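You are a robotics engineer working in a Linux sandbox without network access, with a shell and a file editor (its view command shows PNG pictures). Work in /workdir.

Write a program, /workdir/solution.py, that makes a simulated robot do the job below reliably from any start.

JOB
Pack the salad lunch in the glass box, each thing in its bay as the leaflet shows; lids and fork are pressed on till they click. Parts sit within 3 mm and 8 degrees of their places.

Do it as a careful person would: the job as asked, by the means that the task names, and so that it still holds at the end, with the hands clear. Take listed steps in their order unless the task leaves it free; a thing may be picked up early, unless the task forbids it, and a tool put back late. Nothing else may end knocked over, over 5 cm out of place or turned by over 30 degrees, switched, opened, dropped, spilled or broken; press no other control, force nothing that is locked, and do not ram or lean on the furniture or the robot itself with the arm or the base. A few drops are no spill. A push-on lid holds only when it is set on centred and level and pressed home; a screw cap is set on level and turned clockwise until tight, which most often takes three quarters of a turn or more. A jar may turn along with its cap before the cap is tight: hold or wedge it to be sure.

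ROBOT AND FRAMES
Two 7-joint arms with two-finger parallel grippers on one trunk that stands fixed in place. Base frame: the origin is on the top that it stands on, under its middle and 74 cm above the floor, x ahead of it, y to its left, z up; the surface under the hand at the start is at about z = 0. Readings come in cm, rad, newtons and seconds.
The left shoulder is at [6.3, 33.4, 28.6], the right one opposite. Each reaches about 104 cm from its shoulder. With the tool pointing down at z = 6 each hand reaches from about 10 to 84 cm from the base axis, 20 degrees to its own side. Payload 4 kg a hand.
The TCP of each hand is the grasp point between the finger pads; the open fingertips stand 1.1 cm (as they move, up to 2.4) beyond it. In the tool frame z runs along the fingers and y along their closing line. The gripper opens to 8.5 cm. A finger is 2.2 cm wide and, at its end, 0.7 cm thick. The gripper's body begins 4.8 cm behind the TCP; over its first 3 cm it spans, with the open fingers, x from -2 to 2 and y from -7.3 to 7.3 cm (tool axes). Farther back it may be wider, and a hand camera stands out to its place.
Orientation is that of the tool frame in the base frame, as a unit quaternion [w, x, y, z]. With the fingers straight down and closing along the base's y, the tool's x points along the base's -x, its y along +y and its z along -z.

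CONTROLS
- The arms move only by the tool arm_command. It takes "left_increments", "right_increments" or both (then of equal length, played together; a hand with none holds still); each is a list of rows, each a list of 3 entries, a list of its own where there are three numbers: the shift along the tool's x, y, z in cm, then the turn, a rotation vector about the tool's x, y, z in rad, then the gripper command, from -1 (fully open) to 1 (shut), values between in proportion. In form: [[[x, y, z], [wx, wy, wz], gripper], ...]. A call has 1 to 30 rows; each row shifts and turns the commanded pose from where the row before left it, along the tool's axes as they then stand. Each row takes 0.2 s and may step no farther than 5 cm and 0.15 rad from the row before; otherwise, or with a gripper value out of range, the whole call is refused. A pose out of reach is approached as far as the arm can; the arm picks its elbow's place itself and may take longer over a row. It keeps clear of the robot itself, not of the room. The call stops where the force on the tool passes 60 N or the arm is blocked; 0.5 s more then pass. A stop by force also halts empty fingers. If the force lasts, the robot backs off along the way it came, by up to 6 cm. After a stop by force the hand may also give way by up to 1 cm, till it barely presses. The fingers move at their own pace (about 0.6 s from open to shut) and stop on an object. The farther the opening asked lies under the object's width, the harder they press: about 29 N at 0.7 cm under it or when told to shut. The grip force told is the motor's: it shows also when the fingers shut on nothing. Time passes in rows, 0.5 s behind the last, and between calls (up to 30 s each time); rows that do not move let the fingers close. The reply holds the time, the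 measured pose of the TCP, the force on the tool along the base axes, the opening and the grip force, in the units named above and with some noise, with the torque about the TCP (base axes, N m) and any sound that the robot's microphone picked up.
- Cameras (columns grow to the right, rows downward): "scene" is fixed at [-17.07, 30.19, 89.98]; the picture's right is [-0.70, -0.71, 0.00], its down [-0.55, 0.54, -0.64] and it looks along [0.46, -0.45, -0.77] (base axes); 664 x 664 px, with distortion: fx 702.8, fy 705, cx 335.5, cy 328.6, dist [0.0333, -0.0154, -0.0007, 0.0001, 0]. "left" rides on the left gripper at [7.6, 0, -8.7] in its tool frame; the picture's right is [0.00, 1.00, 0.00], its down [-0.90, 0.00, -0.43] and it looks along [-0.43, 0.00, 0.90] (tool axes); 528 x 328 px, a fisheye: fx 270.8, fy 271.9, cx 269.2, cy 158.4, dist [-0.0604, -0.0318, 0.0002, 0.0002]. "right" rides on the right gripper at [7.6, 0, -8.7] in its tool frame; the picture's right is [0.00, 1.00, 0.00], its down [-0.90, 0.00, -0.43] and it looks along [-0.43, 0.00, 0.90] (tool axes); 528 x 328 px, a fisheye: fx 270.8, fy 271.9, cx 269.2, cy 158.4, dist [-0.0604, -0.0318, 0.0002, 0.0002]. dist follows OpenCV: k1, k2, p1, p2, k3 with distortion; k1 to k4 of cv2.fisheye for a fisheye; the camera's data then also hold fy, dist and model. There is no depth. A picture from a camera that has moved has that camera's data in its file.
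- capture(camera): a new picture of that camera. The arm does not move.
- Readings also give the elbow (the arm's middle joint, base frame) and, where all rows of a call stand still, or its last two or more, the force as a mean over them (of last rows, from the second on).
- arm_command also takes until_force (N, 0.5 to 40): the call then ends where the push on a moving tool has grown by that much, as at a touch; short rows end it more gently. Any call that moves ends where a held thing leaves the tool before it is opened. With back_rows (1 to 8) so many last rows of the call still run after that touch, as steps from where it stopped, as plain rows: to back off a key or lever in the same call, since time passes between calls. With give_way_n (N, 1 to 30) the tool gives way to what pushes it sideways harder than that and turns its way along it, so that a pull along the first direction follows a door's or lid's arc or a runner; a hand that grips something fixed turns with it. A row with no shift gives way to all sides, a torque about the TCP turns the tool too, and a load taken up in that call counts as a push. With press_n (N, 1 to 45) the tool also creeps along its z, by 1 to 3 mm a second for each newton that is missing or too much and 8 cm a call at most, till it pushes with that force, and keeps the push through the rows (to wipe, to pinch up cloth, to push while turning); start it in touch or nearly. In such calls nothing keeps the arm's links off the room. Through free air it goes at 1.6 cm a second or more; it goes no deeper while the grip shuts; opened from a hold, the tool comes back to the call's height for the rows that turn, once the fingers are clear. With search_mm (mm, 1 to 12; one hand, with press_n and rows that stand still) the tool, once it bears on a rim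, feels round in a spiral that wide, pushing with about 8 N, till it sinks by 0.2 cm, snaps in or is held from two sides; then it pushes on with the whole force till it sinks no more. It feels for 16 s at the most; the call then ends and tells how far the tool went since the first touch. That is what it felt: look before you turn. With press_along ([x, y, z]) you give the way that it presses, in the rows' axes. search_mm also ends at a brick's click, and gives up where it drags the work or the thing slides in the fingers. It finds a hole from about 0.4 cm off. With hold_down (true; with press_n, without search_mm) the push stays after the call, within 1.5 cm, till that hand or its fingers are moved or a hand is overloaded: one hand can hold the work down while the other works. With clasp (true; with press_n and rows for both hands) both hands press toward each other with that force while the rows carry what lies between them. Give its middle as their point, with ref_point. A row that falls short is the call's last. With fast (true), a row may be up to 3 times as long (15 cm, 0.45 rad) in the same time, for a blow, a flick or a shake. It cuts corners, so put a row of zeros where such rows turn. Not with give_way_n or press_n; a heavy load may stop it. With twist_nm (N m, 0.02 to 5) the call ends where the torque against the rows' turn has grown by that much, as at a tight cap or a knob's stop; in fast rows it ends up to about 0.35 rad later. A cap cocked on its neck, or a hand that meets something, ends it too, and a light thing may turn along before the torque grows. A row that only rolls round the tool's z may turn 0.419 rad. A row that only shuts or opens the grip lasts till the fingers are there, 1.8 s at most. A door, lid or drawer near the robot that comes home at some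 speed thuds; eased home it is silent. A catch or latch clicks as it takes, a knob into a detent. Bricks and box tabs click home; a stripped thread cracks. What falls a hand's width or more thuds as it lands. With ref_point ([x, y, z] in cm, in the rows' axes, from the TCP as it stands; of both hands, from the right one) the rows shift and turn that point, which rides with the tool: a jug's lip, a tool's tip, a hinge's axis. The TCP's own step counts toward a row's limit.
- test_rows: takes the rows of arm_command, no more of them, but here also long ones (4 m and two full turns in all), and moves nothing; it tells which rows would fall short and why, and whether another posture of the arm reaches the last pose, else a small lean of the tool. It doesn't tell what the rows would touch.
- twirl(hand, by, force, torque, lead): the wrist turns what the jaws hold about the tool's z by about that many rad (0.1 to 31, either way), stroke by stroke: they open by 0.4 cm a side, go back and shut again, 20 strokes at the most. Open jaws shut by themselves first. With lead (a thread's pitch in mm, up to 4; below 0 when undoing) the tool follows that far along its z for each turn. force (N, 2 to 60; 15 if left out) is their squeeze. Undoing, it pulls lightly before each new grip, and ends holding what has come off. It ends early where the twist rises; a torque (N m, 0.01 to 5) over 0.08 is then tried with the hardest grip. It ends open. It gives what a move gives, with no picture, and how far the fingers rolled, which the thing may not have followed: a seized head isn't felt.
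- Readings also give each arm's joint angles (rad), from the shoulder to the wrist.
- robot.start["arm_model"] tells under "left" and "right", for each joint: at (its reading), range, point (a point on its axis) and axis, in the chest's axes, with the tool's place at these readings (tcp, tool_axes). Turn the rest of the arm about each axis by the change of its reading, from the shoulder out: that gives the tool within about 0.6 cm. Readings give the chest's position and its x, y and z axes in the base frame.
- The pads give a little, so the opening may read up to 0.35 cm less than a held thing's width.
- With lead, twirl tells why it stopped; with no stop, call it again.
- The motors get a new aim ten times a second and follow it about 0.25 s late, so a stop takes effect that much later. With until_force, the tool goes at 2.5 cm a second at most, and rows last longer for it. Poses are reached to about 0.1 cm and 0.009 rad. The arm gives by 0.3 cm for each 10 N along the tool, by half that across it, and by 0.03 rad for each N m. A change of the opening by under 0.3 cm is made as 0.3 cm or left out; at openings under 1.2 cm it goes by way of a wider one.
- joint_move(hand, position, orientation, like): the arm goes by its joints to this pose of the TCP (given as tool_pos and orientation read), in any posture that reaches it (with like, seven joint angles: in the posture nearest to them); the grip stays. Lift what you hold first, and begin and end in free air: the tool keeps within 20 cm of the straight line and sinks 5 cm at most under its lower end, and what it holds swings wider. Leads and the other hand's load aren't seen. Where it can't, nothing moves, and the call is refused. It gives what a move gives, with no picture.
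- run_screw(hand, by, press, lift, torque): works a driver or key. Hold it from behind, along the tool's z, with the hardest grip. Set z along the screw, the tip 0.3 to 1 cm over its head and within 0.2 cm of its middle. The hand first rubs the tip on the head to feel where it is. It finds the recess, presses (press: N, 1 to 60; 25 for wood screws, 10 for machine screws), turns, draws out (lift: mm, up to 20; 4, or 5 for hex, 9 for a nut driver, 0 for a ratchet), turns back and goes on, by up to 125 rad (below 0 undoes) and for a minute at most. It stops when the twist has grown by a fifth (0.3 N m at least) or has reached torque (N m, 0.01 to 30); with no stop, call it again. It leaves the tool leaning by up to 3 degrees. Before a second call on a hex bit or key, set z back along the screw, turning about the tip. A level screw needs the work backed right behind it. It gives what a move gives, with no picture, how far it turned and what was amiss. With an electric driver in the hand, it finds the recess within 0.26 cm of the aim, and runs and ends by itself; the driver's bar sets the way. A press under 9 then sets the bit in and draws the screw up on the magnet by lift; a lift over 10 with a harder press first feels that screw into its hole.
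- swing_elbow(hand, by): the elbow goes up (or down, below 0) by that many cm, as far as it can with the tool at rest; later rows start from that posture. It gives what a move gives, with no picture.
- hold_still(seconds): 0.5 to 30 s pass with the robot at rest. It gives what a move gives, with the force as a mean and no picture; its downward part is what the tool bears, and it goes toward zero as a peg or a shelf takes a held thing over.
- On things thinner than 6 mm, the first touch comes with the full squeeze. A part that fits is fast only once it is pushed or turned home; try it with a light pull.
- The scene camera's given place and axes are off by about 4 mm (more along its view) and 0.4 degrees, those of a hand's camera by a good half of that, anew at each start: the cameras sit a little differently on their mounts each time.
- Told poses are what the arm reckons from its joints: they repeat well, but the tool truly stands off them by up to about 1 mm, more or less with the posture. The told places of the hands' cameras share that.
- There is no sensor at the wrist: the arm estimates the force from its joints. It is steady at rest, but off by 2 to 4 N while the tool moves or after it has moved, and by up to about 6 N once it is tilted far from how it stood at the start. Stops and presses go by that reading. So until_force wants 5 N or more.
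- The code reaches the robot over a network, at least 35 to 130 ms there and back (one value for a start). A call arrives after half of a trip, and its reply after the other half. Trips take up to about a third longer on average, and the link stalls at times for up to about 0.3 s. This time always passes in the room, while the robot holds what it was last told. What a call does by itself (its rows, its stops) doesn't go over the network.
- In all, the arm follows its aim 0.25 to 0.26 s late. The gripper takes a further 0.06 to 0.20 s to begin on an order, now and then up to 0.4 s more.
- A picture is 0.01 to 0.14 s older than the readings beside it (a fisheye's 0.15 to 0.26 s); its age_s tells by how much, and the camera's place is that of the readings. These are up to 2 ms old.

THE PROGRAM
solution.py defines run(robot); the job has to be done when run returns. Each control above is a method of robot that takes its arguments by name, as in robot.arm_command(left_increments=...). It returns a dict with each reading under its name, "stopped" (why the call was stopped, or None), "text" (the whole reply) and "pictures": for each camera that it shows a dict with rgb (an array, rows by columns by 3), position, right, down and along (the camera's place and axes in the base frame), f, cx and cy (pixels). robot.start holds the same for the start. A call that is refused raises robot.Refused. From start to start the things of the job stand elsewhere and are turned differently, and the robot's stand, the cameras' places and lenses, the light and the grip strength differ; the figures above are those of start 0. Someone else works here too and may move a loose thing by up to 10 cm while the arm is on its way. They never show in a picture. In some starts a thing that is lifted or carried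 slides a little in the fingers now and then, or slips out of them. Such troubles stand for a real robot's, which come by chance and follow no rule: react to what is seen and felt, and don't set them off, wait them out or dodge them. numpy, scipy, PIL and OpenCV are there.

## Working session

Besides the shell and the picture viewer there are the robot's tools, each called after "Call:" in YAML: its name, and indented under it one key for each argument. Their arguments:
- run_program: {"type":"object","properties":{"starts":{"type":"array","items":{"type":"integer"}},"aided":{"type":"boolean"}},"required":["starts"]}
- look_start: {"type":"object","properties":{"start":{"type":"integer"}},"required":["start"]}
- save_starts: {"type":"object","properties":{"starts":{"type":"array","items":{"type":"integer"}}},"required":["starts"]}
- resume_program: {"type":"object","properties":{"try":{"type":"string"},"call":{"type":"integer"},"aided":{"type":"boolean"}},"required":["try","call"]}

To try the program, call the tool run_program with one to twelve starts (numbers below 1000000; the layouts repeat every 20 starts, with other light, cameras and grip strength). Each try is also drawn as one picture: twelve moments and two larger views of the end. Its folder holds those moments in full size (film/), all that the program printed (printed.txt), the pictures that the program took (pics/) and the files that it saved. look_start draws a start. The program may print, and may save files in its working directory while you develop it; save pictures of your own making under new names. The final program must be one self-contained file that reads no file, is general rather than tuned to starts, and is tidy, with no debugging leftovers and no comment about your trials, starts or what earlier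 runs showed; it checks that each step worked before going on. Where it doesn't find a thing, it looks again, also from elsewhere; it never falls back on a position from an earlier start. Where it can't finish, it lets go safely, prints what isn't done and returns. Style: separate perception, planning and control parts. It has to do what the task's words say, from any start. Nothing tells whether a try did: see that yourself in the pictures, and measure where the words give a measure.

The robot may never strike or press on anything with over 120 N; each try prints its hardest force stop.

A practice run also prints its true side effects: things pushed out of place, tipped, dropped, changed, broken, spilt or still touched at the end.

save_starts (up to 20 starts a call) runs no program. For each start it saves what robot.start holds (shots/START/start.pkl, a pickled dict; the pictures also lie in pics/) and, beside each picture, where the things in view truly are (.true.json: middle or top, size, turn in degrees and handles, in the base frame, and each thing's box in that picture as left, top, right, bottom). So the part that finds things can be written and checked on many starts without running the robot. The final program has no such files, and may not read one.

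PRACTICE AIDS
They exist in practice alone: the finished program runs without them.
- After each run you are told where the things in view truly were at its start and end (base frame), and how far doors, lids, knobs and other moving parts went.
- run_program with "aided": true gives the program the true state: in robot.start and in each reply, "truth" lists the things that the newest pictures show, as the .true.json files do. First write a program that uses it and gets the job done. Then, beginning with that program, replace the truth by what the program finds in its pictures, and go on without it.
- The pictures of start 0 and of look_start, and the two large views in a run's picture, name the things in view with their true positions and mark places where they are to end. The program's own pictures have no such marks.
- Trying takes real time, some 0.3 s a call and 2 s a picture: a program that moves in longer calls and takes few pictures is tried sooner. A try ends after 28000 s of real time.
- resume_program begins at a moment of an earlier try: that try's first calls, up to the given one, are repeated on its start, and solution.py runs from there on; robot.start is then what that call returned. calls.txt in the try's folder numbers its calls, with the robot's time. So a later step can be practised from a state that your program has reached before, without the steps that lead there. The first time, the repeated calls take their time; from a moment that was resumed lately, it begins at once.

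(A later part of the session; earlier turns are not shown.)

```bash
cd /workdir/dev; cat parts/70_job.py
```

```text
# =============================================================================================
# The job
# =============================================================================================

SURVEYS = [((44, 22), (29, 22), (14, 22)), ((40, 40), (24, 42), (36, 2), (18, 6))]
PLACE_TOLERANCE, TURN_TOLERANCE = 0.22, 5.5 * DEG
NUDGES = [(0, 0), (0.18, 0), (-0.18, 0), (0, 0.18), (0, -0.18)]
ATTEMPTS = 9


class Job:
    def __init__(self, robot):
        self.hands = {side: Hand(robot, side) for side in SIDES}
        self.world, self.active = World(), None

    # ---- moving -----------------------------------------------------------------------------

    def obstacles(self, hand):
        """What the hand has to keep clear of on its ways through the air."""
        other = next(each for each in self.hands.values() if each is not hand)
        tall = [solid for solid in self.world.solids(hand.thing) if solid.corners()[:, 2].max() > 7]
        unseen = LEAFLET_ZONE if self.world.one(LEAFLET).pose is None else []
        return CLUTTER + MAST + list(COLUMNS.values()) + tall + unseen + arm_solids(other.side, other.joints)

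    def travel(self, hand, stop):
        stops = route(hand.side, hand.joints, stop, hand.points(), self.obstacles(hand))
        if stops is None:
            raise Trouble("there is no clear way for the arm")
        for each in stops:
            hand.jump(each)

    def take_turn(self, side):
        """The hand of this side, once the other one is out of the way."""
        hand = self.hands[side]
        if self.active not in (None, hand):
            self.travel(self.active, parking_stop(self.active.side))
        self.active = hand
        return hand

    def rise(self, hand):
        """Straight up, till the hand and its load are above all that stands on the table."""
        missing = CARRYING_HEIGHT - transform(hand.pose, hand.points())[:, 2].min()
        if missing > 0.5:
            hand.slide(shifted(hand.aim, UP * missing))

    # ---- looking ----------------------------------------------------------------------------

    def survey(self, spots, height=50):
        """Views from high above, by both hands."""
        views = []
        for side in sorted(SIDES, key=lambda side: self.hands[side] is not self.active):
            hand = self.take_turn(side)
            hand.set_opening(FULLY_OPEN)
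            for x, y in spots:
                self.travel(hand, survey_stop(side, x, y * OUTWARD[side], height))
                views.append(hand.look())
        return views

    def look_round(self, hand, target, count, distance, slants, used=None):
        """Views of a point from several sides, other than those used so far."""
        used = [] if used is None else used
        for extra in (0, 4, 9):
            stops = viewpoints(hand.side, target, distance + extra, slants, hand.points(), self.obstacles(hand))
            if len(stops) > count:
                break
        else:
            raise Trouble("the hand cannot look at that place")
        views = []
        for _ in range(count):
            used.append(next_azimuth(stops, used, hand.joints))
            self.travel(hand, stops.pop(used[-1]))
            views.append(hand.look())
        return views

    def find(self, things, views):
        """Search the views, and then new ones from elsewhere, till these things are all found."""
        for spots in (None, SURVEYS[1], SURVEYS[0]):
            views = views + self.survey(spots, 42) if spots else views
            things = [thing for thing in things if not (views and self.world.search(thing, views))]
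            if not things:
                break
        return things

    def get_ready(self):
        """Find everything, and learn from the box how the cameras sit on the hands."""
        world = self.world
        self.take_turn(max(SIDES, key=lambda side: self.hands[side].pose[1, 3] * OUTWARD[side]))
        self.take_turn(next(side for side in SIDES if side != self.active.side))
        views = self.survey(SURVEYS[0])
        for hand in self.hands.values():
            hand.camera.balance([view for view in views if view.camera is hand.camera])
        if world.box in self.find([world.one(LEAFLET), world.one(BOX_LID), world.box], views):
            raise Trouble("the box is not to be found")
        if world.box.pose[1, 0] > 0:
            world.box.pose = world.box.pose @ level(0, 0, 0, math.pi)
        for side in sorted(SIDES, key=lambda side: self.hands[side] is not self.active):
            views += self.calibrate(self.take_turn(side))
        self.find([thing for thing in world.things if thing is not world.box], views)
        world.rails = [DIVIDER_RAIL.placed(thing.pose) for thing in world.known() if thing.kind in DIVIDERS]

    def calibrate(self, hand):
        box = self.world.box
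        for _ in range(3):
            views = self.look_round(hand, box.middle - UP * 1.5, 5, 27, (24, 34, 14))
            found = calibrate(hand.camera, box.pose, views, self.world.covers(box))
            if found.score > 0.6:
                self.world.put(box, found.pose)
                return views
            hand.camera.offset[:] = 0
            self.find([box], views[-2:])
        raise Trouble("the box cannot be measured")

    def locate(self, hand, thing):
        """Measure a thing closely, and make sure that its neighbours are still where they were."""
        world, used = self.world, []
        hand.set_opening(FULLY_OPEN)
        in_box = math.dist(thing.middle[:2], world.box.middle[:2]) < 8
        distance, slants = 20 + 0.3 * thing.kind.size[0], (14, 24, 34) if in_box else (24, 34, 14)
        views = self.look_round(hand, thing.middle, 2, distance, slants, used)
        if not world.measure(thing, views) or tilt_of(thing.pose) > 8 * DEG:
            if world.measure(thing, views[-1:]) or world.measure(thing, views):
                views = views + self.look_round(hand, thing.middle, 2, distance + 2, (34, 24, 14), used)
            if not world.measure(thing, views):
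                mistake = thing.middle
                if not world.search(thing, views[-1:]) and self.find([thing], []):
                    thing.pose = None
                elif math.dist(mistake, thing.middle) < 1:
                    thing.mistakes.append(mistake)
                raise Trouble(f"the {thing.kind.name} is not where it was")
        self.check_neighbours(thing, views)

    def check_neighbours(self, thing, views):
        world = self.world
        loose = [other for other in world.known(thing) if not other.packed and other.kind is not LEAFLET
                 and math.dist(other.middle, thing.middle) < 25]
        gone = [other for other in loose if not world.follow(other, views)]
        self.find(gone, views)

    # ---- handling ---------------------------------------------------------------------------

    def pick(self, hand, thing, move):
        """Take the thing, after a last look from just above it."""
        site, kind = move.pick, thing.kind
        hand.set_opening(site.opening)
        self.travel(hand, site.high)
        if not hand.feel(site.near, 1.0):
            raise Trouble("the fingers met something above the thing")
        spread = STILL * (2, 2, 1, 1, 1, 1.5)
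        seen = fit(kind, thing.pose, [hand.look()], self.world.covers(thing), spread, (9, 6, 4, 3, 2))
        if seen.count > WELL_SEEN and seen.score < POOR_FIT:
            raise Trouble(f"the {kind.name} has moved")
        if seen.score > GOOD_FIT:
            thing.pose = seen.pose
        tool = thing.pose @ move.grasp.tool
        hand.slide(shifted(tool, site.near[:3, 3] - site.tool[:3, 3]))
        if not hand.feel(tool, 0.3):
            raise Trouble(f"the fingers met something beside the {kind.name}")
        if not hand.close_on(move.grasp.width, kind in SOFT):
            hand.set_opening(site.opening)
            raise Trouble(f"the fingers missed the {kind.name}")
        hand.thing, hand.held = thing, inverse(hand.pose) @ thing.pose
        hand.held = centred(kind, hand.held, inverse(move.grasp.tool))
        hand.slide(site.near, 0.6)
        hand.slide(site.high.tool, 1.2)

    def check_hold(self, hand):
        """Make sure that the hand still holds its thing. Returns whether the box is where it was."""
        thing, view = hand.thing, hand.look()
        if not hand.holds():
            raise Trouble(f"the {thing.kind.name} has slipped out")
        thing.pose = hand.pose @ hand.held
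        return self.world.follow(self.world.one(BOX_LID) if thing.kind is FORK else self.world.box, [view])

    def set_down(self, hand, move, goals, place):
        """Bring the held thing to a goal. With a place, the goals follow what holds that place."""
        thing, site, goal = hand.thing, move.drop, move.goal
        for _ in range(3):
            self.travel(hand, site.high)
            hand.slide(site.near, 1.0)
            before = self.goal_of(place, thing) if place else np.eye(4)
            if self.check_hold(hand):
                goal = (self.goal_of(place, thing) if place else np.eye(4)) @ inverse(before) @ goal
                if self.lower(hand, goal, site, place is not None):
                    return
                self.rise(hand)
            else:
                self.rise(hand)
                self.relocate_box(hand)
            grasp = move.grasp._replace(tool=inverse(hand.held))
            goals = alike_poses(thing.kind, self.goal_of(place, thing)) if place else goals
            site, goal = Planner(self.world, thing).best_drop(hand.side, grasp, goals)
            if site is None:
                break
        raise Trouble(f"the {thing.kind.name} does not go into its place")

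    def lower(self, hand, goal, site, final):
        """Lower the held thing onto its goal, press it home if it clicks there, and let go.

        A thing that has slid down in the fingers meets its support early; soft ones slide back.
        """
        thing = hand.thing
        tool, clicks = goal @ inverse(hand.held), hand.clicks
        pressing = final and thing.kind in CLICKING and not thing.clicked
        hand.slide(shifted(tool, UP * (site.near[2, 3] - site.tool[2, 3])))
        if final and thing.kind is SHORT_DIVIDER:
            inward = 0.2 * unit((self.world.box.middle - goal[:3, 3]) * (1, 1, 0))
            hand.slide(shifted(tool, UP * 7.0 + inward))
            if not (hand.feel(shifted(tool, UP * 5.3 + inward), 0.2) and hand.feel(shifted(tool, UP * 5.0), 0.1)):
                return False
        early = 0.55 if pressing else 1.6
        for nudge in NUDGES if final and thing.kind not in SOFT else NUDGES[:1]:
            aim = shifted(tool, goal[:3, :2] @ nudge)
            if any(nudge):
                hand.slide(shifted(aim, UP * (hand.pose[2, 3] - tool[2, 3] + 0.5)))
            if hand.feel(shifted(aim, UP * early), 0.3, 0.05):
                break
        else:
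            return False
        hand.feel(shifted(aim, UP * (0.03 if thing.kind in SOFT else -0.6)), 0.1, 0.75)
        if final and hand.pose[2, 3] < aim[2, 3] - 0.4:
            return False
        if pressing and hand.clicks == clicks:
            hand.press_down((10, 15, 19, 23, 27), 0.25)
        thing.pose, thing.handled = goal, True
        self.let_go(hand, site.opening)
        thing.clicked |= pressing and hand.clicks > clicks
        return True

    def let_go(self, hand, opening):
        hand.thing = None
        hand.set_opening(opening)
        hand.slide(shifted(hand.aim, UP * 4), 0.8)
        self.rise(hand)

    def relocate_box(self, hand):
        box = self.world.box
        for _ in range(2):
            views = self.look_round(hand, box.middle, 2, 30, (14, 24))
            hand.thing.pose = hand.pose @ hand.held
            if self.world.measure(box, views):
                return
            self.world.search(box, views)
        raise Trouble("the box is not where it was")

    def press_home(self, thing):
        """Press with the shut fingertips on the middle of a lid or of the fork."""
        planner = Planner(self.world, thing)
        sites = {side: site for side in SIDES if (site := planner.pressing_site(side))}
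        if not sites:
            raise Trouble(f"the fingers cannot reach the top of the {thing.kind.name}")
        side = min(sites, key=lambda side: sites[side].cost + 0.3 * (side != self.active.side))
        hand, site = self.take_turn(side), sites[side]
        hand.set_opening(0)
        self.travel(hand, site.high)
        clicks = hand.clicks
        if not (hand.feel(site.near, 1.0) and hand.feel(shifted(site.tool, -UP * 0.7), 0.1, 1.2)):
            raise Trouble(f"the fingers met something above the {thing.kind.name}")
        hand.press_down((15, 22, 29, 36), 0.5)
        hand.slide(shifted(hand.aim, UP * 3), 0.8)
        self.rise(hand)
        thing.clicked = hand.clicks > clicks

    def recover(self):
        """After trouble: leave what is held at a safe place, and come up clear of the things."""
        hand = self.active
        thing = hand.thing
        if thing and not hand.holds():
            thing.pose, hand.thing = hand.pose @ hand.held, None
            thing.pose = thing.kind.resting(*thing.middle[:2], 0, about_z(yaw_of(thing.pose)))
        self.rise(hand)
        if hand.thing:
            planner = Planner(self.world, thing)
            grasp = Grasp(inverse(hand.held), hand.width, 0)
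            goals = [thing.origin] + ([] if thing.kind in DIVIDERS else planner.resting_poses(np.eye(3)))
            site, goal = planner.best_drop(hand.side, grasp, goals)
            if site is None:
                raise Trouble(f"there is no place to leave the {thing.kind.name}")
            self.travel(hand, site.high)
            hand.slide(site.near, 1.0)
            if not self.lower(hand, goal, site, False):
                thing.pose = hand.pose @ hand.held
                self.let_go(hand, site.opening)

    # ---- the steps --------------------------------------------------------------------------

    def goal_of(self, place, thing=None):
        """Where a place is now. A pot lid that has clicked on takes its pot to the pot's own place."""
        if thing and thing.clicked and place.holder in POTS:
            return self.goal_of(next(step for step in LEAFLET_STEPS if step.kind is place.holder)) @ place.pose
        return self.world.one(place.holder).pose @ place.pose

    def sits(self, thing, place):
        """Whether the thing was last seen at its place."""
        kind, goal = thing.kind, self.goal_of(place, thing)
        off = transform(inverse(goal), thing.middle) - kind.middle
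        turns = [np.linalg.norm(difference(pose, thing.pose)[3:]) for pose in alike_poses(kind, goal)]
        turn = min(turns) if kind.period else tilt_of(thing.pose)
        slack = 3 if thing.clicked and kind is not POT_LID else 1
        return (np.linalg.norm(off[:2]) < slack * PLACE_TOLERANCE and abs(off[2]) < slack * 0.35
                and turn < slack * TURN_TOLERANCE)

    def choose(self, place):
        """Of the things of its kind that are still loose, the one to put at a place."""
        things = [thing for thing in self.world.things if thing.kind is place.kind and not thing.packed]
        return min(things, key=lambda thing: math.dist(thing.middle, self.world.box.middle)
                   if thing.pose is not None else math.inf)

    def advance(self, thing, place, failures):
        """Look at the thing and do the next thing that it needs. Returns True if it needs nothing."""
        if thing.pose is None and self.find([thing], []):
            raise Trouble(f"the {thing.kind.name} is not to be found")

        def plan(penalty):
            costs = {side: 0 if self.hands[side] is self.active else penalty for side in SIDES}
            goals = alike_poses(thing.kind, self.goal_of(place, thing))
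            return Planner(self.world, thing, failures).next_move(goals, costs), goals

        near_place = math.dist(thing.pose[:3, 3], self.goal_of(place)[:3, 3]) < 1
        rough = None if near_place else plan(0.1)[0]
        side = rough.side if rough else self.active.side
        if reach_to(side, thing.middle) > HANDY:
            side = min(SIDES, key=lambda side: reach_to(side, thing.middle))
        self.locate(self.take_turn(side), thing)
        if self.sits(thing, place):
            if thing.kind not in CLICKING or thing.clicked:
                return True
            self.press_home(thing)
            return False
        move, goals = plan(0.7)
        if move is None:
            raise Trouble(f"the {thing.kind.name} cannot be gripped where it is")
        hand, thing.origin = self.take_turn(move.side), thing.pose
        failures.append(move.pick.tool)
        self.pick(hand, thing, move)
        failures.pop()
        final = any(move.goal is goal for goal in goals)
        self.set_down(hand, move, goals if final else [move.goal], place if final else None)
        return False

    def pack(self, place):
        thing, failures, last_trouble = self.choose(place), [], "it does not stay at its place"
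        for _ in range(ATTEMPTS):
            try:
                if self.advance(thing, place, failures):
                    thing.packed = True
                    if thing.kind is BOX_LID and thing.pose[:3, 0] @ self.world.box.pose[:3, 0] < 0:
                        thing.pose = thing.pose @ level(0, 0, 0, math.pi)
                    return
            except Trouble as trouble:
                last_trouble = trouble
                print(f"Trying again, since {trouble}.")
                self.recover()
        raise Trouble(str(last_trouble))

    def run(self):
        steps = list(LEAFLET_STEPS)
        try:
            self.get_ready()
            while steps:
                self.pack(steps[0])
                steps.pop(0)
            print("The lunch is packed.")
        except Trouble as trouble:
            print(f"Giving up, since {trouble}. Not packed: {', '.join(step.kind.name for step in steps)}.")
        self.withdraw()

    def withdraw(self):
        for hand in self.hands.values():
            try:
                self.rise(hand)
                self.travel(hand, parking_stop(hand.side))
            except Trouble as trouble:
                print(f"The {hand.side} hand stays where it is, since {trouble}.")


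def run(robot):
    Job(robot).run()
```

```bash
cd /workdir/dev; cat parts/60_hand.py; cat parts/43_grasps.py
```

```text
# =============================================================================================
# Control
# =============================================================================================

TOUCH = 6.0
GENTLE_PINCH = 0.27


class Trouble(Exception):
    """A step did not go as planned; the hand stands still and may try something else."""


class Hand:
    """One arm with its gripper and camera. It keeps track of the pose that it was last told."""

    def __init__(self, robot, side):
        self.robot, self.side, self.clicks = robot, side, 0
        self.read(robot.start)
        self.aim, self.grip = self.pose, -1.0
        self.camera = Camera()
        self.thing = self.held = self.width = None

    def read(self, reply):
        w, x, y, z = reply[f"{self.side}_orientation"]
        self.pose = frame(reply[f"{self.side}_tool_pos"], Rotation.from_quat([x, y, z, w]).as_matrix())
        self.joints = np.array(reply[f"{self.side}_joint angles"])
        self.opening = reply[f"{self.side}_opening"]
        self.squeeze = reply[f"{self.side}_gripper_force"]
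        self.clicks += any(line.startswith("heard") and ("snap" in line or "click" in line)
                           for line in reply["text"].splitlines())
        return reply

    def call(self, control, **arguments):
        try:
            return self.read(control(**arguments))
        except self.robot.Refused as refusal:
            raise Trouble(f"a move was refused: {refusal}") from refusal

    def points(self):
        """Points on the fingers and on what they hold, in the tool frame."""
        load = [] if self.thing is None else [solid.placed(self.held).corners() for solid in self.thing.kind.solids]
        return np.vstack([finger_points(self.opening)[::3], *load])

    def look(self):
        """A picture from the hand's camera, once the arm has come to rest."""
        self.call(self.robot.hold_still, seconds=0.5)
        picture = self.robot.capture(camera=self.side)["pictures"][self.side]
        arm = [Cover(solid, None) for solid in arm_solids(self.side, self.joints)[:4]]
        return View(picture, self.camera, self.pose, self.opening, arm)

    def play(self, rows, **options):
        return self.call(self.robot.arm_command, **{f"{self.side}_increments": rows}, **options)

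    def still_rows(self, count):
        return [[[0, 0, 0], [0, 0, 0], self.grip]] * count

    def jump(self, stop):
        """Go to a stop by the joints."""
        x, y, z, w = Rotation.from_matrix(stop.tool[:3, :3]).as_quat()
        reply = self.call(self.robot.joint_move, hand=self.side, position=stop.tool[:3, 3].tolist(),
                          orientation=[w, x, y, z], like=stop.posture.joints.tolist())
        self.aim = self.pose if reply["stopped"] else stop.tool
        if reply["stopped"]:
            raise Trouble(f"the arm stopped: {reply['stopped']}")

    def slide(self, target, step=2.0, until_force=None):
        """Go straight to a pose. Returns False if a touch ended the move before."""
        shift, turn = target[:3, 3] - self.aim[:3, 3], difference(self.aim, target)[3:]
        count = max(math.ceil(np.linalg.norm(shift) / step), math.ceil(np.linalg.norm(turn) / 0.12), 1)
        count = min(count, 30)
        rows = [[(shift @ self.aim[:3, :3] @ rotation(turn * row / count) / count).tolist(),
                 (turn / count).tolist(), self.grip] for row in range(count)]
        reply = self.play(rows, **({"until_force": until_force} if until_force else {}))
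        short, astray = "out of reach" in reply["text"], math.dist(self.pose[:3, 3], target[:3, 3]) > 0.5
        self.aim = self.pose if short or astray or reply["stopped"] else target
        if short:
            raise Trouble("the arm fell short of its aim")
        if reply["stopped"] and not (until_force and "as much as was asked" in reply["text"]):
            raise Trouble(f"the arm stopped: {reply['stopped']}")
        return not reply["stopped"]

    def feel(self, target, step, slack=0.25):
        """Go toward a pose till something is in the way. Returns whether it came within the slack.

        An early touch may be no more than the friction in the arm, so it is tried a second time.
        """
        return any(self.slide(target, step, TOUCH) or math.dist(self.pose[:3, 3], target[:3, 3]) < slack
                   for _ in range(2))

    def set_opening(self, width):
        self.grip = float(np.clip(1 - 2 * width / FULLY_OPEN, -1, 1))
        if self.play(self.still_rows(2))["stopped"]:
            self.aim = self.pose

    def close_on(self, width, gently):
        """Shut the fingers on something of this width. Returns whether they hold it."""
        self.width = width
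        self.set_opening(width - GENTLE_PINCH if gently else 0)
        if gently and self.squeeze < 2.5 and self.opening > width - 0.4:
            self.set_opening(width - GENTLE_PINCH - 0.15)
        return self.holds()

    def holds(self):
        return self.squeeze > 1.0 and abs(self.opening - self.width) < min(0.5, 0.6 * self.width)

    def press_down(self, forces, travel):
        """Press harder and harder till something clicks, but sink no farther than the travel."""
        clicks, start = self.clicks, self.pose[2, 3]
        for force in forces:
            self.play(self.still_rows(3), press_n=force, press_along=(-UP @ self.pose[:3, :3]).tolist())
            self.aim = self.pose
            if self.clicks > clicks or start - self.pose[2, 3] > travel:
                break
        return self.clicks > clicks


# =============================================================================================
# Planning: where to grip a thing and where to set it down
# =============================================================================================

CARRYING_HEIGHT = 11.0
ACROSS, ALONG, ANY_WAY = (0, 180), (-90, 90), range(0, 360, 15)

# The pads meet a thing at a height over its bottom and at a spot on its x axis, and the fingertips
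# pass that point by a depth. The hand turns about the thing's z and leans about the closing line.
Grip = namedtuple("Grip", "width turns height depths leans spots", defaults=[(0,)])
POT_GRIPS = [Grip(4.28, ANY_WAY, 2.4, (1.1, 0.9, 0.6), (0, 10, 20, 30, 44, 56, 70, 86))]
GRIPS = {
    LONG_DIVIDER: [Grip(1.1, ACROSS, 4.0, (1.7, 1.0), (0, 10, 20)),
                   Grip(0.3, ACROSS, 4.0, (1.7, 1.0), (0, 10, 20), (-2.0, 2.0))],
    SHORT_DIVIDER: [Grip(0.3, ACROSS, 4.0, (1.7, 1.0), (0, 10, 20))],
    LETTUCE: [Grip(5.45, ALONG, 3.1, (1.5, 1.1, 0.8, 0.5), (0, 10, 20, 30)),
              Grip(4.95, ACROSS, 3.0, (1.6, 1.0), (0, 15, 30))],
    EGG: [Grip(5.49, ALONG, 2.0, (0.7, 0.5, 0.35), (0, 10, 20, 30)),
          Grip(4.3, ACROSS, 2.0, (1.1, 0.8, 0.5), (0, 15, 30))],
    DRESSING: POT_GRIPS,
    BACON: POT_GRIPS,
    POT_LID: [Grip(4.93, ANY_WAY, 0.9, (0.7, 0.5, 0.3, 0.15), (0, 8, 16, 24, 32))],
    BOX_LID: [Grip(2.4, ACROSS, 1.8, (0.62, 0.45, 0.3), (0, 8, 16))],
    FORK: [Grip(1.4, ACROSS, 0.7, (0.53, 0.38, 0.22), (0, 8, 16, 24), (-0.8,)),
           Grip(1.4, ACROSS, 0.7, (0.53, 0.38, 0.22), (0, 8, 16, 24), (-2.0, 1.5))],
}

# A grasp is the tool's pose in the thing's frame. A site is where the hand takes or leaves a thing:
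# it comes from high above to a pose near by, and from there straight to the tool pose.
Grasp = namedtuple("Grasp", "tool width cost")
Site = namedtuple("Site", "tool near high opening cost")
Move = namedtuple("Move", "side grasp pick drop goal")


@functools.lru_cache(maxsize=None)
def grasps(kind):
    found = []
    for rank, grip in enumerate(GRIPS[kind]):
        leans = sorted({sign * lean for lean in grip.leans for sign in (-1, 1)})
        for turn, lean, depth, spot in itertools.product(grip.turns, leans, grip.depths, grip.spots):
            axes = tool_axes(turn * DEG, lean * DEG)
            tcp = (spot, 0, grip.height) + (depth - tip_reach(grip.width)) * axes[:, 2]
            cost = 0.3 * rank + abs(lean) / 35 + grip.depths[0] - depth + 0.4 * abs(spot)
            found.append(Grasp(frame(tcp, axes), grip.width, cost))
    return sorted(found, key=lambda grasp: grasp.cost)


def alike_poses(kind, pose):
    """The poses in which a thing is the same as in this one."""
    turns = ANY_WAY if not kind.period else (0,) if kind in (LETTUCE, EGG, FORK) else (0, 180)
    return [pose @ level(0, 0, 0, turn * DEG) for turn in turns]


class Planner:
    """Plans how to move one thing among the others, with the idle arm parked."""

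    def __init__(self, world, thing, failures=()):
        self.world, self.thing, self.kind, self.failures = world, thing, thing.kind, failures
        self.solids = world.solids(thing) + MAST + list(COLUMNS.values())
        self.floors, self.sites = world.floors(), {}
        tall = [solid for solid in self.solids if solid.corners()[:, 2].max() > CARRYING_HEIGHT]
        self.tall = {side: tall + arm_solids(other, parking_stop(other).posture.joints)[:4]
                     for side, other in zip(SIDES, SIDES[::-1])}

    def site(self, side, pose, grasp, taking):
        """The site for a hand that takes or leaves the thing at a pose, or None if there is none."""
        tool = pose @ grasp.tool
        key = (side, taking, grasp.width, tuple(np.rint(tool[:3].ravel() * 500)))
        if key not in self.sites:
            self.sites[key] = self.fit_hand(side, pose, tool, grasp.width, taking)
        return self.sites[key]

    def fit_hand(self, side, pose, tool, width, taking):
        way = unit(UP - tool[2, 1] * tool[:3, 1])
        if way[2] < 0.7 or tool[2, 2] > -0.45:
            return None
        corners = transform(pose, self.kind.hull)
        solids = nearby(self.solids, tool[:3, 3], 24)
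        if taking:
            rise = corners[:, 2].max() + 1.2 - transform(tool, finger_points(width))[:, 2].min()
        else:
            close = nearby(solids, transform(pose, self.kind.middle), 5.0)
            tops = [solid.corners()[:, 2].max() for solid in close]
            rise = min(max(tops, default=0), CARRYING_HEIGHT - 2) + 1.0 - corners[:, 2].min()
        near = shifted(tool, way * max(rise, 1.5) / way[2])
        high = shifted(near, UP * max(CARRYING_HEIGHT - corners[:, 2].min() - max(rise, 1.5), 1.0))
        arm = self.fit_arm(side, tool, high)
        if arm is None:
            return None
        own = [solid.placed(pose) for solid in self.kind.solids]
        if min(hand_gap(each, solids + own + self.floors) for each in (tool, near)) < 0.15:
            return None
        fingers = self.fit_fingers(tool, way, width, taking, nearby(solids, tool[:3, 3], 10), own)
        if fingers is None:
            return None
        failed = sum(abs(difference(tool, other)).max() < 0.3 for other in self.failures)
        return Site(tool, near, Stop(high, arm[0]), fingers[0], arm[1] + fingers[1] + failed)

    def fit_arm(self, side, tool, high):
        """A posture over the site from which the arm can go straight down, and its cost."""
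        for swivel in SWIVELS:
            low, raised = solve_posture(side, tool, swivel), solve_posture(side, high, swivel)
            if not (low and raised) or abs(low.joints - raised.joints).max() > 1.0:
                continue
            tall = self.tall[side]
            if min(arm_gap(side, low, tall), arm_gap(side, raised, tall), hand_gap(high, tall)) > SWING_MARGIN:
                return raised, max(low.strain, raised.strain) + 0.03 * max(reach_to(side, tool[:3, 3]) - HANDY, 0)
        return None

    def fit_fingers(self, tool, way, width, taking, solids, own):
        """The opening with which the fingers best pass the thing and its neighbours, and its cost."""
        best, spares = None, (2.0, 1.4, 0.9, 0.6) if taking else (0.7, 0.5)
        shut = transform(tool, finger_points(width))
        if gap(shut, 0.0, self.floors) < 0.08:
            return None
        for spare in spares:
            opening = max(width + spare, 1.5)
            points = transform(tool, finger_points(opening))
            if min(gap(points, 0.0, self.floors), gap(points, 0.0, own)) < 0.06:
                continue
            swept = np.vstack([shut] + [points + way * rise for rise in (0, 1.5, 4)])
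            room = gap(swept, 0.0, solids)
            cost = 2 * max(0.7 - room, 0) + (0.6 if taking else 1.0) * (spares[0] - spare)
            if room > 0.03 and (best is None or cost < best[1]):
                best = opening, cost
        return best

    def best_drop(self, side, grasp, goals):
        """The cheapest site at which the hand can leave the thing at one of the goals, and that goal."""
        drops = [(self.site(side, goal, grasp, False), goal) for goal in goals]
        return min((each for each in drops if each[0]), key=lambda each: each[0].cost, default=(None, None))

    def best_move(self, pose, goals, side_costs):
        best, least = None, math.inf
        for grasp in grasps(self.kind):
            for side, side_cost in side_costs.items():
                cost = grasp.cost + side_cost
                pick = self.site(side, pose, grasp, True) if cost < least else None
                if pick and cost + pick.cost < least:
                    drop, goal = self.best_drop(side, grasp, goals)
                    if drop and cost + pick.cost + drop.cost < least:
                        best, least = Move(side, grasp, pick, drop, goal), cost + pick.cost + drop.cost
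        return best

    def free_spots(self, count=2):
        """Level places (x, y, height) with room all round, near the thing."""
        spots = np.array([(x, y, 2.0) for x in range(18, 42, 2) for y in range(-42, 44, 2)], float)
        room = np.min([np.minimum(solid.distance(spots), solid.distance(spots - UP * 1.5))
                       for solid in self.solids], 0) - np.linalg.norm(self.kind.size[:2]) / 2
        merit = np.minimum(room, 7) - 0.05 * np.linalg.norm(spots - self.thing.middle, axis=1)
        found = []
        for index in np.argsort(-merit):
            x, y, _ = spots[index]
            heights = self.world.supports(self.kind, x, y)
            if room[index] > 1.5 and len(heights) == 1 and all(math.dist((x, y), old[:2]) > 10 for old in found):
                found.append((x, y, heights[0]))
            if len(found) == count:
                break
        return found

    def resting_poses(self, axes):
        return [self.kind.resting(x, y, z, about_z(turn * DEG) @ axes)
                for x, y, z in self.free_spots() for turn in range(0, 360, 30)]

    def next_move(self, goals, side_costs):
        """A move to one of the goals, or else to a free spot at which it is easier to grip."""
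        pose = self.thing.pose
        move = self.best_move(pose, goals, side_costs)
        if move or self.kind in DIVIDERS:
            return move
        upright = self.resting_poses(np.eye(3))
        move = self.best_move(pose, upright, side_costs)
        if move or not has_fallen(pose):
            return move
        lying = [each for each in self.resting_poses(pose[:3, :3])[::2] if self.best_move(each, upright, side_costs)]
        return self.best_move(pose, lying, side_costs)

    def pressing_site(self, side):
        """A site at which the shut fingers stand on the middle of the thing."""
        top = transform(self.thing.pose, (0, 0, {POT_LID: 1.1, BOX_LID: 2.0, FORK: 0.9}[self.kind]))
        sites = []
        for turn, lean in itertools.product(ANY_WAY, (0, -8, 8, -16, 16)):
            axes = tool_axes(yaw_of(self.thing.pose) + turn * DEG, lean * DEG)
            tool = frame(top + 0.2 * UP - axes @ (1.1 * np.sign(lean), 0, tip_reach(0)), axes)
            high = shifted(tool, UP * (CARRYING_HEIGHT + 1 - top[2]))
            fingers = transform(tool, finger_points(0))
            arm, room = self.fit_arm(side, tool, high), min(gap(fingers, 0.0, self.solids), hand_gap(tool, self.solids))
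            if arm and room > 0.3 and gap(fingers, 0.0, self.thing.solids()) > 0.15:
                cost = arm[1] + abs(lean) / 16 - min(room, 1.0) + 0.2 * abs(math.sin(turn * DEG))
                sites.append(Site(tool, shifted(tool, UP), Stop(high, arm[0]), 0.0, cost))
        return min(sites, key=lambda site: site.cost, default=None)
```

```bash
cd /workdir/dev; cat parts/10_geometry.py parts/12_robotmodel.py parts/14_things.py
```

```text
"""Pack the salad lunch: dividers, food, pots, pot lids, box lid and fork, as the leaflet shows.

Lengths are in cm, angles in rad, forces in N. A pose is a 4 x 4 matrix. The frame of a thing has
its origin under its middle, x along its length and z up.
"""
import functools
import itertools
import math
from collections import namedtuple

import cv2
import numpy as np
from scipy.spatial.transform import Rotation

# =============================================================================================
# Geometry
# =============================================================================================

UP = np.array([0.0, 0.0, 1.0])
DEG = math.pi / 180


def unit(v):
    return v / (np.linalg.norm(v, axis=-1, keepdims=True) + 1e-12)


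def rotation(vector):
    return cv2.Rodrigues(np.asarray(vector, float))[0]


def rotation_vector(matrix):
    return Rotation.from_matrix(matrix).as_rotvec()


def about_x(angle):
    c, s = math.cos(angle), math.sin(angle)
    return np.array([[1, 0, 0], [0, c, -s], [0, s, c]])


def about_y(angle):
    c, s = math.cos(angle), math.sin(angle)
    return np.array([[c, 0, s], [0, 1, 0], [-s, 0, c]])


def about_z(angle):
    c, s = math.cos(angle), math.sin(angle)
    return np.array([[c, -s, 0], [s, c, 0], [0, 0, 1]])


def frame(place=(0, 0, 0), axes=None):
    pose = np.eye(4)
    pose[:3, 3] = place
    if axes is not None:
        pose[:3, :3] = axes
    return pose


def level(x, y, z, yaw=0.0):
    return frame((x, y, z), about_z(yaw))


def inverse(pose):
    return frame(-pose[:3, :3].T @ pose[:3, 3], pose[:3, :3].T)


def transform(pose, points):
    return np.asarray(points, float) @ pose[:3, :3].T + pose[:3, 3]


def shifted(pose, shift):
    return frame(pose[:3, 3] + shift, pose[:3, :3])


def nudged(pose, step):
    """The pose moved by a shift and a rotation vector, both in its own axes."""
    return pose @ frame(step[:3], rotation(step[3:]))


def difference(start, end):
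    """The step that nudges start to end."""
    relative = inverse(start) @ end
    return np.r_[relative[:3, 3], rotation_vector(relative[:3, :3])]


def yaw_of(pose):
    return math.atan2(pose[1, 0], pose[0, 0])


def tilt_of(pose):
    return math.acos(np.clip(pose[2, 2], -1, 1))


def ramp(value, low, high):
    return np.clip((value - low) / (high - low), 0, 1)


def wrapped(angle, period=2 * math.pi):
    return (angle + period / 2) % period - period / 2


def tool_axes(yaw, lean=0.0):
    """Fingers down; the camera looks toward yaw, and lean tips the fingers that way too."""
    return about_z(yaw) @ about_y(math.pi - lean)


def rounded_outline(length, width, radius, z, centre=0.0, steps=6):
    """The corners of a rounded rectangle, anticlockwise."""
    points = []
    for quarter, (sx, sy) in enumerate(((1, 1), (-1, 1), (-1, -1), (1, -1))):
        for angle in (quarter + np.linspace(0, 1, steps if radius else 1)) * math.pi / 2:
            points.append((centre + sx * (length / 2 - radius) + radius * math.cos(angle),
                           sy * (width / 2 - radius) + radius * math.sin(angle), z))
    return np.array(points)


def oval_outline(length, width, z, centre=0.0, steps=48):
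    """Points round an ellipse, anticlockwise."""
    angles = np.arange(steps) * 2 * math.pi / steps
    return np.c_[centre + length / 2 * np.cos(angles), width / 2 * np.sin(angles), np.full(steps, z)]


class Solid:
    """A block with rounded upright edges, given by its middle and its size."""

    def __init__(self, pose, size, radius=0.0):
        self.pose, self.size, self.radius = pose, np.asarray(size, float), radius

    def placed(self, pose):
        return Solid(pose @ self.pose, self.size, self.radius)

    def distance(self, points):
        beyond = abs((points - self.pose[:3, 3]) @ self.pose[:3, :3]) - self.size / 2
        x, y, z = beyond[..., 0] + self.radius, beyond[..., 1] + self.radius, beyond[..., 2]
        side = (np.hypot(np.maximum(x, 0), np.maximum(y, 0)) + np.minimum(np.maximum(x, y), 0)
                - self.radius)
        return np.hypot(np.maximum(side, 0), np.maximum(z, 0)) + np.minimum(np.maximum(side, z), 0)

    def hides(self, eye, points, behind=False):
        """Which points it covers as seen from the eye; with behind, also those that it backs."""
        start, ray = (eye - self.pose[:3, 3]) @ self.pose[:3, :3], (points - eye) @ self.pose[:3, :3]
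        ray = np.where(abs(ray) < 1e-9, 1e-9, ray)
        middle, half = -start / ray, (self.size / 2 + 0.15) / abs(ray)
        enters, leaves = (middle - half).max(-1), (middle + half).min(-1)
        return (enters < leaves) & (leaves > 0) & (behind | (enters < 0.985))

    def corners(self):
        rings = [rounded_outline(*self.size[:2], self.radius, side * self.size[2] / 2, steps=3)
                 for side in (-1, 1)]
        points = np.vstack(rings + [(ring + np.roll(ring, 1, 0)) / 2 for ring in rings])
        return transform(self.pose, points)


def block(length, width, bottom, top, radius=0.0, x=0.0, y=0.0):
    return Solid(frame((x, y, (bottom + top) / 2)), (length, width, top - bottom), radius)


def nearby(solids, point, radius):
    return [solid for solid in solids if solid.distance(point) < radius]


def gap(points, radii, solids):
    """The least distance between balls and solids."""
    if not len(solids):
        return math.inf
    return min(float((solid.distance(points) - radii).min()) for solid in solids)


# =============================================================================================
# The robot's shape and reach
# =============================================================================================

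SIDES = ("left", "right")
OUTWARD = {"left": 1, "right": -1}
SHOULDERS = {side: np.array([6.0, 33.0 * sign, 28.6]) for side, sign in OUTWARD.items()}
UPPER_ARM, FOREARM, WRIST_TO_TCP = 42.1, 31.4, 30.95
WRIST_REACH = (24.9, 72.7)
JOINT_LIMITS = np.array([2.9, 2.1, 2.9, 2.53, 2.9, 1.97, 2.9])
SWIVELS = (0.0, 0.35, -0.35, 0.7, -0.7)
FULLY_OPEN = 8.5
ARM_RADIUS = 5.0
SWING_MARGIN = 2.0
CAMERA_MOUNT = frame((7.56, 0, -8.73), about_y(-25.45 * DEG) @ about_z(math.pi / 2))

TABLE = [block(400, 400, -20, 0)]
MAST = [block(5, 5, 0, 110, 2.5), block(10, 10, 0, 7, 5), block(20, 8, 6, 11, 2, x=-1)]
COLUMNS = {side: block(9.6, 9.6, 0, 33, 4.8, *SHOULDERS[side][:2]) for side in SIDES}

Posture = namedtuple("Posture", "joints elbow wrist strain")
Stop = namedtuple("Stop", "tool posture")


def joint_signs(side):
    sign = OUTWARD[side]
    return np.array([-sign, 1, sign, 1, sign, 1, sign])


def solve_posture(side, tool, swivel):
    """The joint angles for a tool pose, with the elbow swivelled from straight up, or None."""
    shoulder, wrist = SHOULDERS[side], tool[:3, 3] - WRIST_TO_TCP * tool[:3, 2]
    span = np.linalg.norm(wrist - shoulder)
    if not WRIST_REACH[0] <= span <= WRIST_REACH[1]:
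        return None
    line = (wrist - shoulder) / span
    along = (UPPER_ARM ** 2 - FOREARM ** 2 + span ** 2) / (2 * span)
    upward = unit(UP - line[2] * line)
    outward = math.cos(swivel) * upward + math.sin(swivel) * np.cross(line, upward)
    elbow = shoulder + along * line + math.sqrt(UPPER_ARM ** 2 - along ** 2) * outward
    upper = (elbow - shoulder) / UPPER_ARM
    ahead = math.copysign(1, upper[:2] @ line[:2])
    angles = [math.atan2(ahead * upper[1], ahead * upper[0]), ahead * math.acos(min(upper[2], 1))]
    axes = about_z(angles[0]) @ about_y(angles[1])
    for link in (wrist - elbow, tool[:3, 2]):
        x, y, z = axes.T @ link
        angles += [math.atan2(y, x), math.atan2(math.hypot(x, y), z)]
        axes = axes @ about_z(angles[-2]) @ about_y(angles[-1])
    x, y, _ = -axes.T @ tool[:3, 0]
    joints = np.array(angles + [math.atan2(y, x)]) * joint_signs(side)
    if (abs(joints) > JOINT_LIMITS).any() or joints[5] < 0.25:
        return None
    strain = (abs(swivel) + 2 * max(abs(joints[6]) - 2.5, 0) + 0.2 * max(span - 70.5, 0)
              + 0.2 * max(26.5 - span, 0) + max(0.5 - joints[5], 0))
    return Posture(joints, elbow, wrist, strain)


def posture_at(side, joints):
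    """The tool pose and the posture for joint angles."""
    angles = joints * joint_signs(side)
    axes, points = np.eye(3), [SHOULDERS[side]]
    for index, length in enumerate((UPPER_ARM, FOREARM, WRIST_TO_TCP)):
        axes = axes @ about_z(angles[2 * index]) @ about_y(angles[2 * index + 1])
        points.append(points[-1] + length * axes[:, 2])
    tool = frame(points[3], axes @ about_z(angles[6] + math.pi))
    return tool, Posture(joints, points[1], points[2], 0.0)


def arm_balls(side, posture):
    share = np.linspace(0, 1, 9)[:, None]
    upper = SHOULDERS[side] + share * (posture.elbow - SHOULDERS[side])
    return np.vstack([upper, posture.elbow + share * (posture.wrist - posture.elbow)])


def tip_reach(opening):
    """How far the fingertips stand beyond the TCP."""
    return math.sqrt(5.75 ** 2 - (opening / 2 - 0.57) ** 2) - 3.3


@functools.lru_cache(maxsize=256)
def finger_points(opening):
    """Points on the surface of both fingers, in the tool frame."""
    sections = [(0.0, 1.1, 0.7), (0.5, 1.1, 0.95), (1.0, 1.1, 1.25), (1.7, 1.1, 1.3),
                (2.4, 1.1, 1.3), (3.1, 1.1, 1.3), (3.8, 1.3, 1.4), (4.4, 1.9, 2.6), (5.1, 2.0, 3.05)]
    tip = tip_reach(opening)
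    return np.array([(x * half, side * (opening / 2 + y * thick), tip - back)
                     for back, half, thick in sections for side in (-1, 1)
                     for x in (-1, -0.5, 0, 0.5, 1) for y in np.linspace(0, 1, 3 if thick < 2 else 6)])


def gripper_parts(opening):
    """Convex parts of the gripper that its own camera sees, as points in the tool frame."""
    fingers, tip = finger_points(opening), tip_reach(opening)
    parts = [np.array([(x, y, z) for x in (-2, 2) for y in (-3.5, 3.5) for z in (-6.1, -7)])]
    for side in (-1, 1):
        finger = fingers[fingers[:, 1] * side > 0]
        pad, knuckle = finger[finger[:, 2] > tip - 4], finger[finger[:, 2] < tip - 3.5]
        links = [(x, side * y, -6.2) for x in (-2, 2) for y in (1.0, 7.0)]
        parts += [pad, np.vstack([knuckle, links])]
    return parts


def hand_balls():
    """Balls (x, y, z, radius) that cover the hand behind its fingers, in the tool frame."""
    balls = [(0, y, -5.8, 1.9) for y in (-5.2, -3, 3, 5.2)] + [(0, y, -8, 2.2) for y in (-4.5, 4.5)]
    balls += [(0, 0, z, 3.9) for z in (-10, -13)] + [(0, 0, z, 4.6) for z in range(-17, -32, -4)]
    balls += [(8.4, 0, -10.4, 3.2), (5, 0, -12.5, 2.2)] + [(5.5, y, -16, 2.6) for y in (-3, 0, 3)]
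    return np.array(balls, float)


HAND_BALLS = hand_balls()


# =============================================================================================
# The things of the job
# =============================================================================================

BOX_FLOOR, BOARD_TOP = 0.7, 1.2

# A patch is a convex part that shows in one material. A flat one faces up (1) or down (-1).
Patch = namedtuple("Patch", "material corners facing", defaults=[0])


def has_fallen(pose):
    return pose[2, 2] < 0.5


class Kind:
    """The looks and the bulk of a kind of thing.

    Its outline repeats after a turn by period (0 if it is round); turns are those at which it is
    easily mistaken for itself; falls are the other ways in which it can come to lie, and then it
    may show other patches.
    """

    def __init__(self, name, size, patches, solids, period=math.pi, turns=(0,), falls=(), body=(),
                 fallen_patches=None):
        self.name, self.size, self.patches, self.solids = name, np.array(size, float), patches, solids
        self.fallen_patches = fallen_patches or patches
        self.period, self.turns, self.falls = period, np.array(turns) * DEG, falls
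        self.material = patches[0].material
        self.middle = np.array([0, 0, size[2] / 2])
        self.hull = np.vstack([patch.corners for patch in patches] + list(body))

    def patches_at(self, pose):
        return self.fallen_patches if has_fallen(pose) else self.patches

    def resting(self, x, y, support, axes):
        """The pose in which it lies on a support with its middle over x, y."""
        pose = frame(np.array([x, y, 0]) - axes @ self.middle, axes)
        lowest = transform(pose, self.hull)[:, 2].min() if axes[2, 2] < 0.999 else pose[2, 3]
        return shifted(pose, UP * (support - lowest))


def slab(length, width, radius, bottom, top, centre=0.0):
    return np.vstack([rounded_outline(length, width, radius, z, centre) for z in (bottom, top)])


def drum(bottom_width, bottom, top_width, top):
    return np.vstack([oval_outline(bottom_width, bottom_width, bottom),
                      oval_outline(top_width, top_width, top)])


def make_leaflet():
    """The sheet on its stand, known by the green lids that are printed in its lower row."""
    sheet = frame((0, 0, 13.3), about_x(60 * DEG))
    slanted = np.array([(-2.3, 2.3, 0), (3.6, 0.8, 0), (2.3, -2.3, 0), (-3.6, -0.8, 0)])
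    prints = [slanted + (-8.1, -7.7, 0), slanted + (8.0, -7.1, 0),
              rounded_outline(7.2, 4.9, 0, 0) + (16.0, -8.35, 0)]
    return Kind("leaflet", (42, 16, 27), [Patch("green", transform(sheet, each)) for each in prints],
                [Solid(sheet @ frame((0, 0.4, 0)), (42.4, 30.4, 0.4)), block(42, 12, 0, 13, y=6)],
                period=2 * math.pi)


def make_box():
    """The glass hardly shows; the box is known by the two green strips under its floor."""
    strips = [Patch("green", rounded_outline(2.4, 10.4, 0, 0.15, side * 7.6), 1) for side in (-1, 1)]
    walls = [block(20, 0.4, 0, 6.3, y=side * 6.5) for side in (-1, 1)]
    walls += [block(0.4, 13.4, 0, 6.3, x=side * 9.8) for side in (-1, 1)]
    return Kind("glass box", (20, 13.4, 6.3), strips, walls + [block(20, 13.4, 0, BOX_FLOOR)])


def make_board(length, width):
    return Kind("board", (length, width, BOARD_TOP), [Patch("board", slab(length, width, 1.2, 0.6, BOARD_TOP))],
                [block(length, width, 0, BOARD_TOP, 1.2)])


def make_divider(name, length, ribs=()):
    return Kind(name, (length, 0.3, 4.8), [Patch("green", slab(length, 0.3, 0, 0.3, 4.83))],
                [block(length, 0.3, 0, 4.8), *ribs])


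def make_egg():
    """Half an egg with its cut face up; the yolk lies a little toward -x."""
    patches = [Patch("yolk", oval_outline(2.44, 2.44, 2.3, -0.2), 1),
               Patch("pale", oval_outline(5.56, 4.34, 2.27), 1)]
    bowl = [oval_outline(5.5 * scale, 4.3 * scale, z) for z, scale in ((0, 0.4), (0.5, 0.7), (1.3, 0.92))]
    return Kind("egg", (5.5, 4.3, 2.2), patches, [block(5.5, 4.3, 0, 2.2, 2.1)],
                turns=range(0, 360, 45), body=bowl)


def make_pot(name, material):
    """Standing, a pot shows its glass under the filling's top; lying, it shows the whole filling."""
    standing = [Patch(material, oval_outline(4.0, 4.0, 3.23), 1), Patch("glass", drum(3.96, 0.02, 3.98, 3.24))]
    lying = [Patch(material, oval_outline(4.0, 4.0, 3.1), 1), Patch("glass", drum(3.7, 0.1, 4.02, 3.1))]
    return Kind(name, (4.3, 4.3, 3.4), standing, [block(4.3, 4.3, 0, 3.4, 2.15)], period=0,
                falls=[about_y(86 * DEG)], body=[drum(3.82, 0, 4.3, 3.4)], fallen_patches=lying)


LEAFLET, BOX, BOARDS = make_leaflet(), make_box(), [make_board(30, 25), make_board(28, 23)]
LONG_DIVIDER = make_divider("long divider", 12.3, [block(1.0, 1.1, 0, 4.8)])
SHORT_DIVIDER = make_divider("short divider", 9.2)
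LETTUCE = Kind("lettuce", (5.5, 5.0, 3.8), [Patch("leaf", slab(5.44, 4.8, 1.2, 0.15, 3.86))],
               [block(5.5, 5.0, 0, 3.8, 1.2)], turns=(0, 45, 90, 135))
EGG, DRESSING, BACON = make_egg(), make_pot("dressing pot", "pale"), make_pot("bacon pot", "red")
POT_LID = Kind("pot lid", (5, 5, 1.1), [Patch("green", drum(4.88, 0.03, 4.94, 1.1))],
               [block(5, 5, 0, 1.1, 2.5)], period=0)
BOX_LID = Kind("box lid", (20.4, 13.8, 2.7), [Patch("green", slab(20.36, 13.76, 1.28, 0.75, 0.96))],
               [block(20.4, 13.8, 0, 1.0, 1.2), block(9, 2.4, 1.0, 2.0)]
               + [block(1.2, 2.4, 2.0, 2.7, x=side * 3.9) for side in (-1, 1)],
               body=[slab(19, 12.4, 1, 0, 0.7)])
FORK = Kind("fork", (16, 2.2, 0.9),
            [Patch("red", np.vstack([slab(12.05, 1.4, 0, 0.4, 0.7, -1.92), slab(12.05, 1.1, 0, 0, 0.9, -1.92)])),
             Patch("red", slab(3.4, 2.17, 0, 0.2, 0.42, 6.15))],
            [block(12.5, 1.4, 0, 0.9, x=-1.75), block(3.5, 2.2, 0, 0.5, x=6.25)], turns=(0, 180))
FIXTURES, DIVIDERS = (LEAFLET, BOX, *BOARDS), (LONG_DIVIDER, SHORT_DIVIDER)
SOFT, POTS, CLICKING = (LETTUCE, EGG), (DRESSING, BACON), (POT_LID, BOX_LID, FORK)
DIVIDER_RAIL = block(7, 1.6, 0, 1.0)

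# A place lies in the frame of the thing that holds it. The box's x is to the right in the leaflet.
Place = namedtuple("Place", "kind holder pose")
LEAFLET_STEPS = [
    Place(LONG_DIVIDER, BOX, level(0, 0, BOX_FLOOR, math.pi / 2)),
    Place(SHORT_DIVIDER, BOX, level(-4.87, 0, BOX_FLOOR)),
    Place(SHORT_DIVIDER, BOX, level(4.87, 0, BOX_FLOOR)),
    Place(LETTUCE, BOX, level(-4.83, 3.18, BOX_FLOOR)),
    Place(EGG, BOX, level(-4.83, -3.18, BOX_FLOOR)),
    Place(DRESSING, BOX, level(4.83, 3.18, BOX_FLOOR)),
    Place(BACON, BOX, level(4.83, -3.18, BOX_FLOOR)),
    Place(POT_LID, DRESSING, level(0, 0, 2.6)),
    Place(POT_LID, BACON, level(0, 0, 2.6)),
    Place(BOX_LID, BOX, level(0, 0, 5.75)),
    Place(FORK, BOX_LID, level(0.05, 0, 2.0)),
]
HEIGHTS_IN_BOX = {**{place.kind: (BOX_FLOOR,) for place in LEAFLET_STEPS},
                  POT_LID: (BOX_FLOOR, 3.35), BOX_LID: (5.8,), FORK: (7.8, 6.7)}
```

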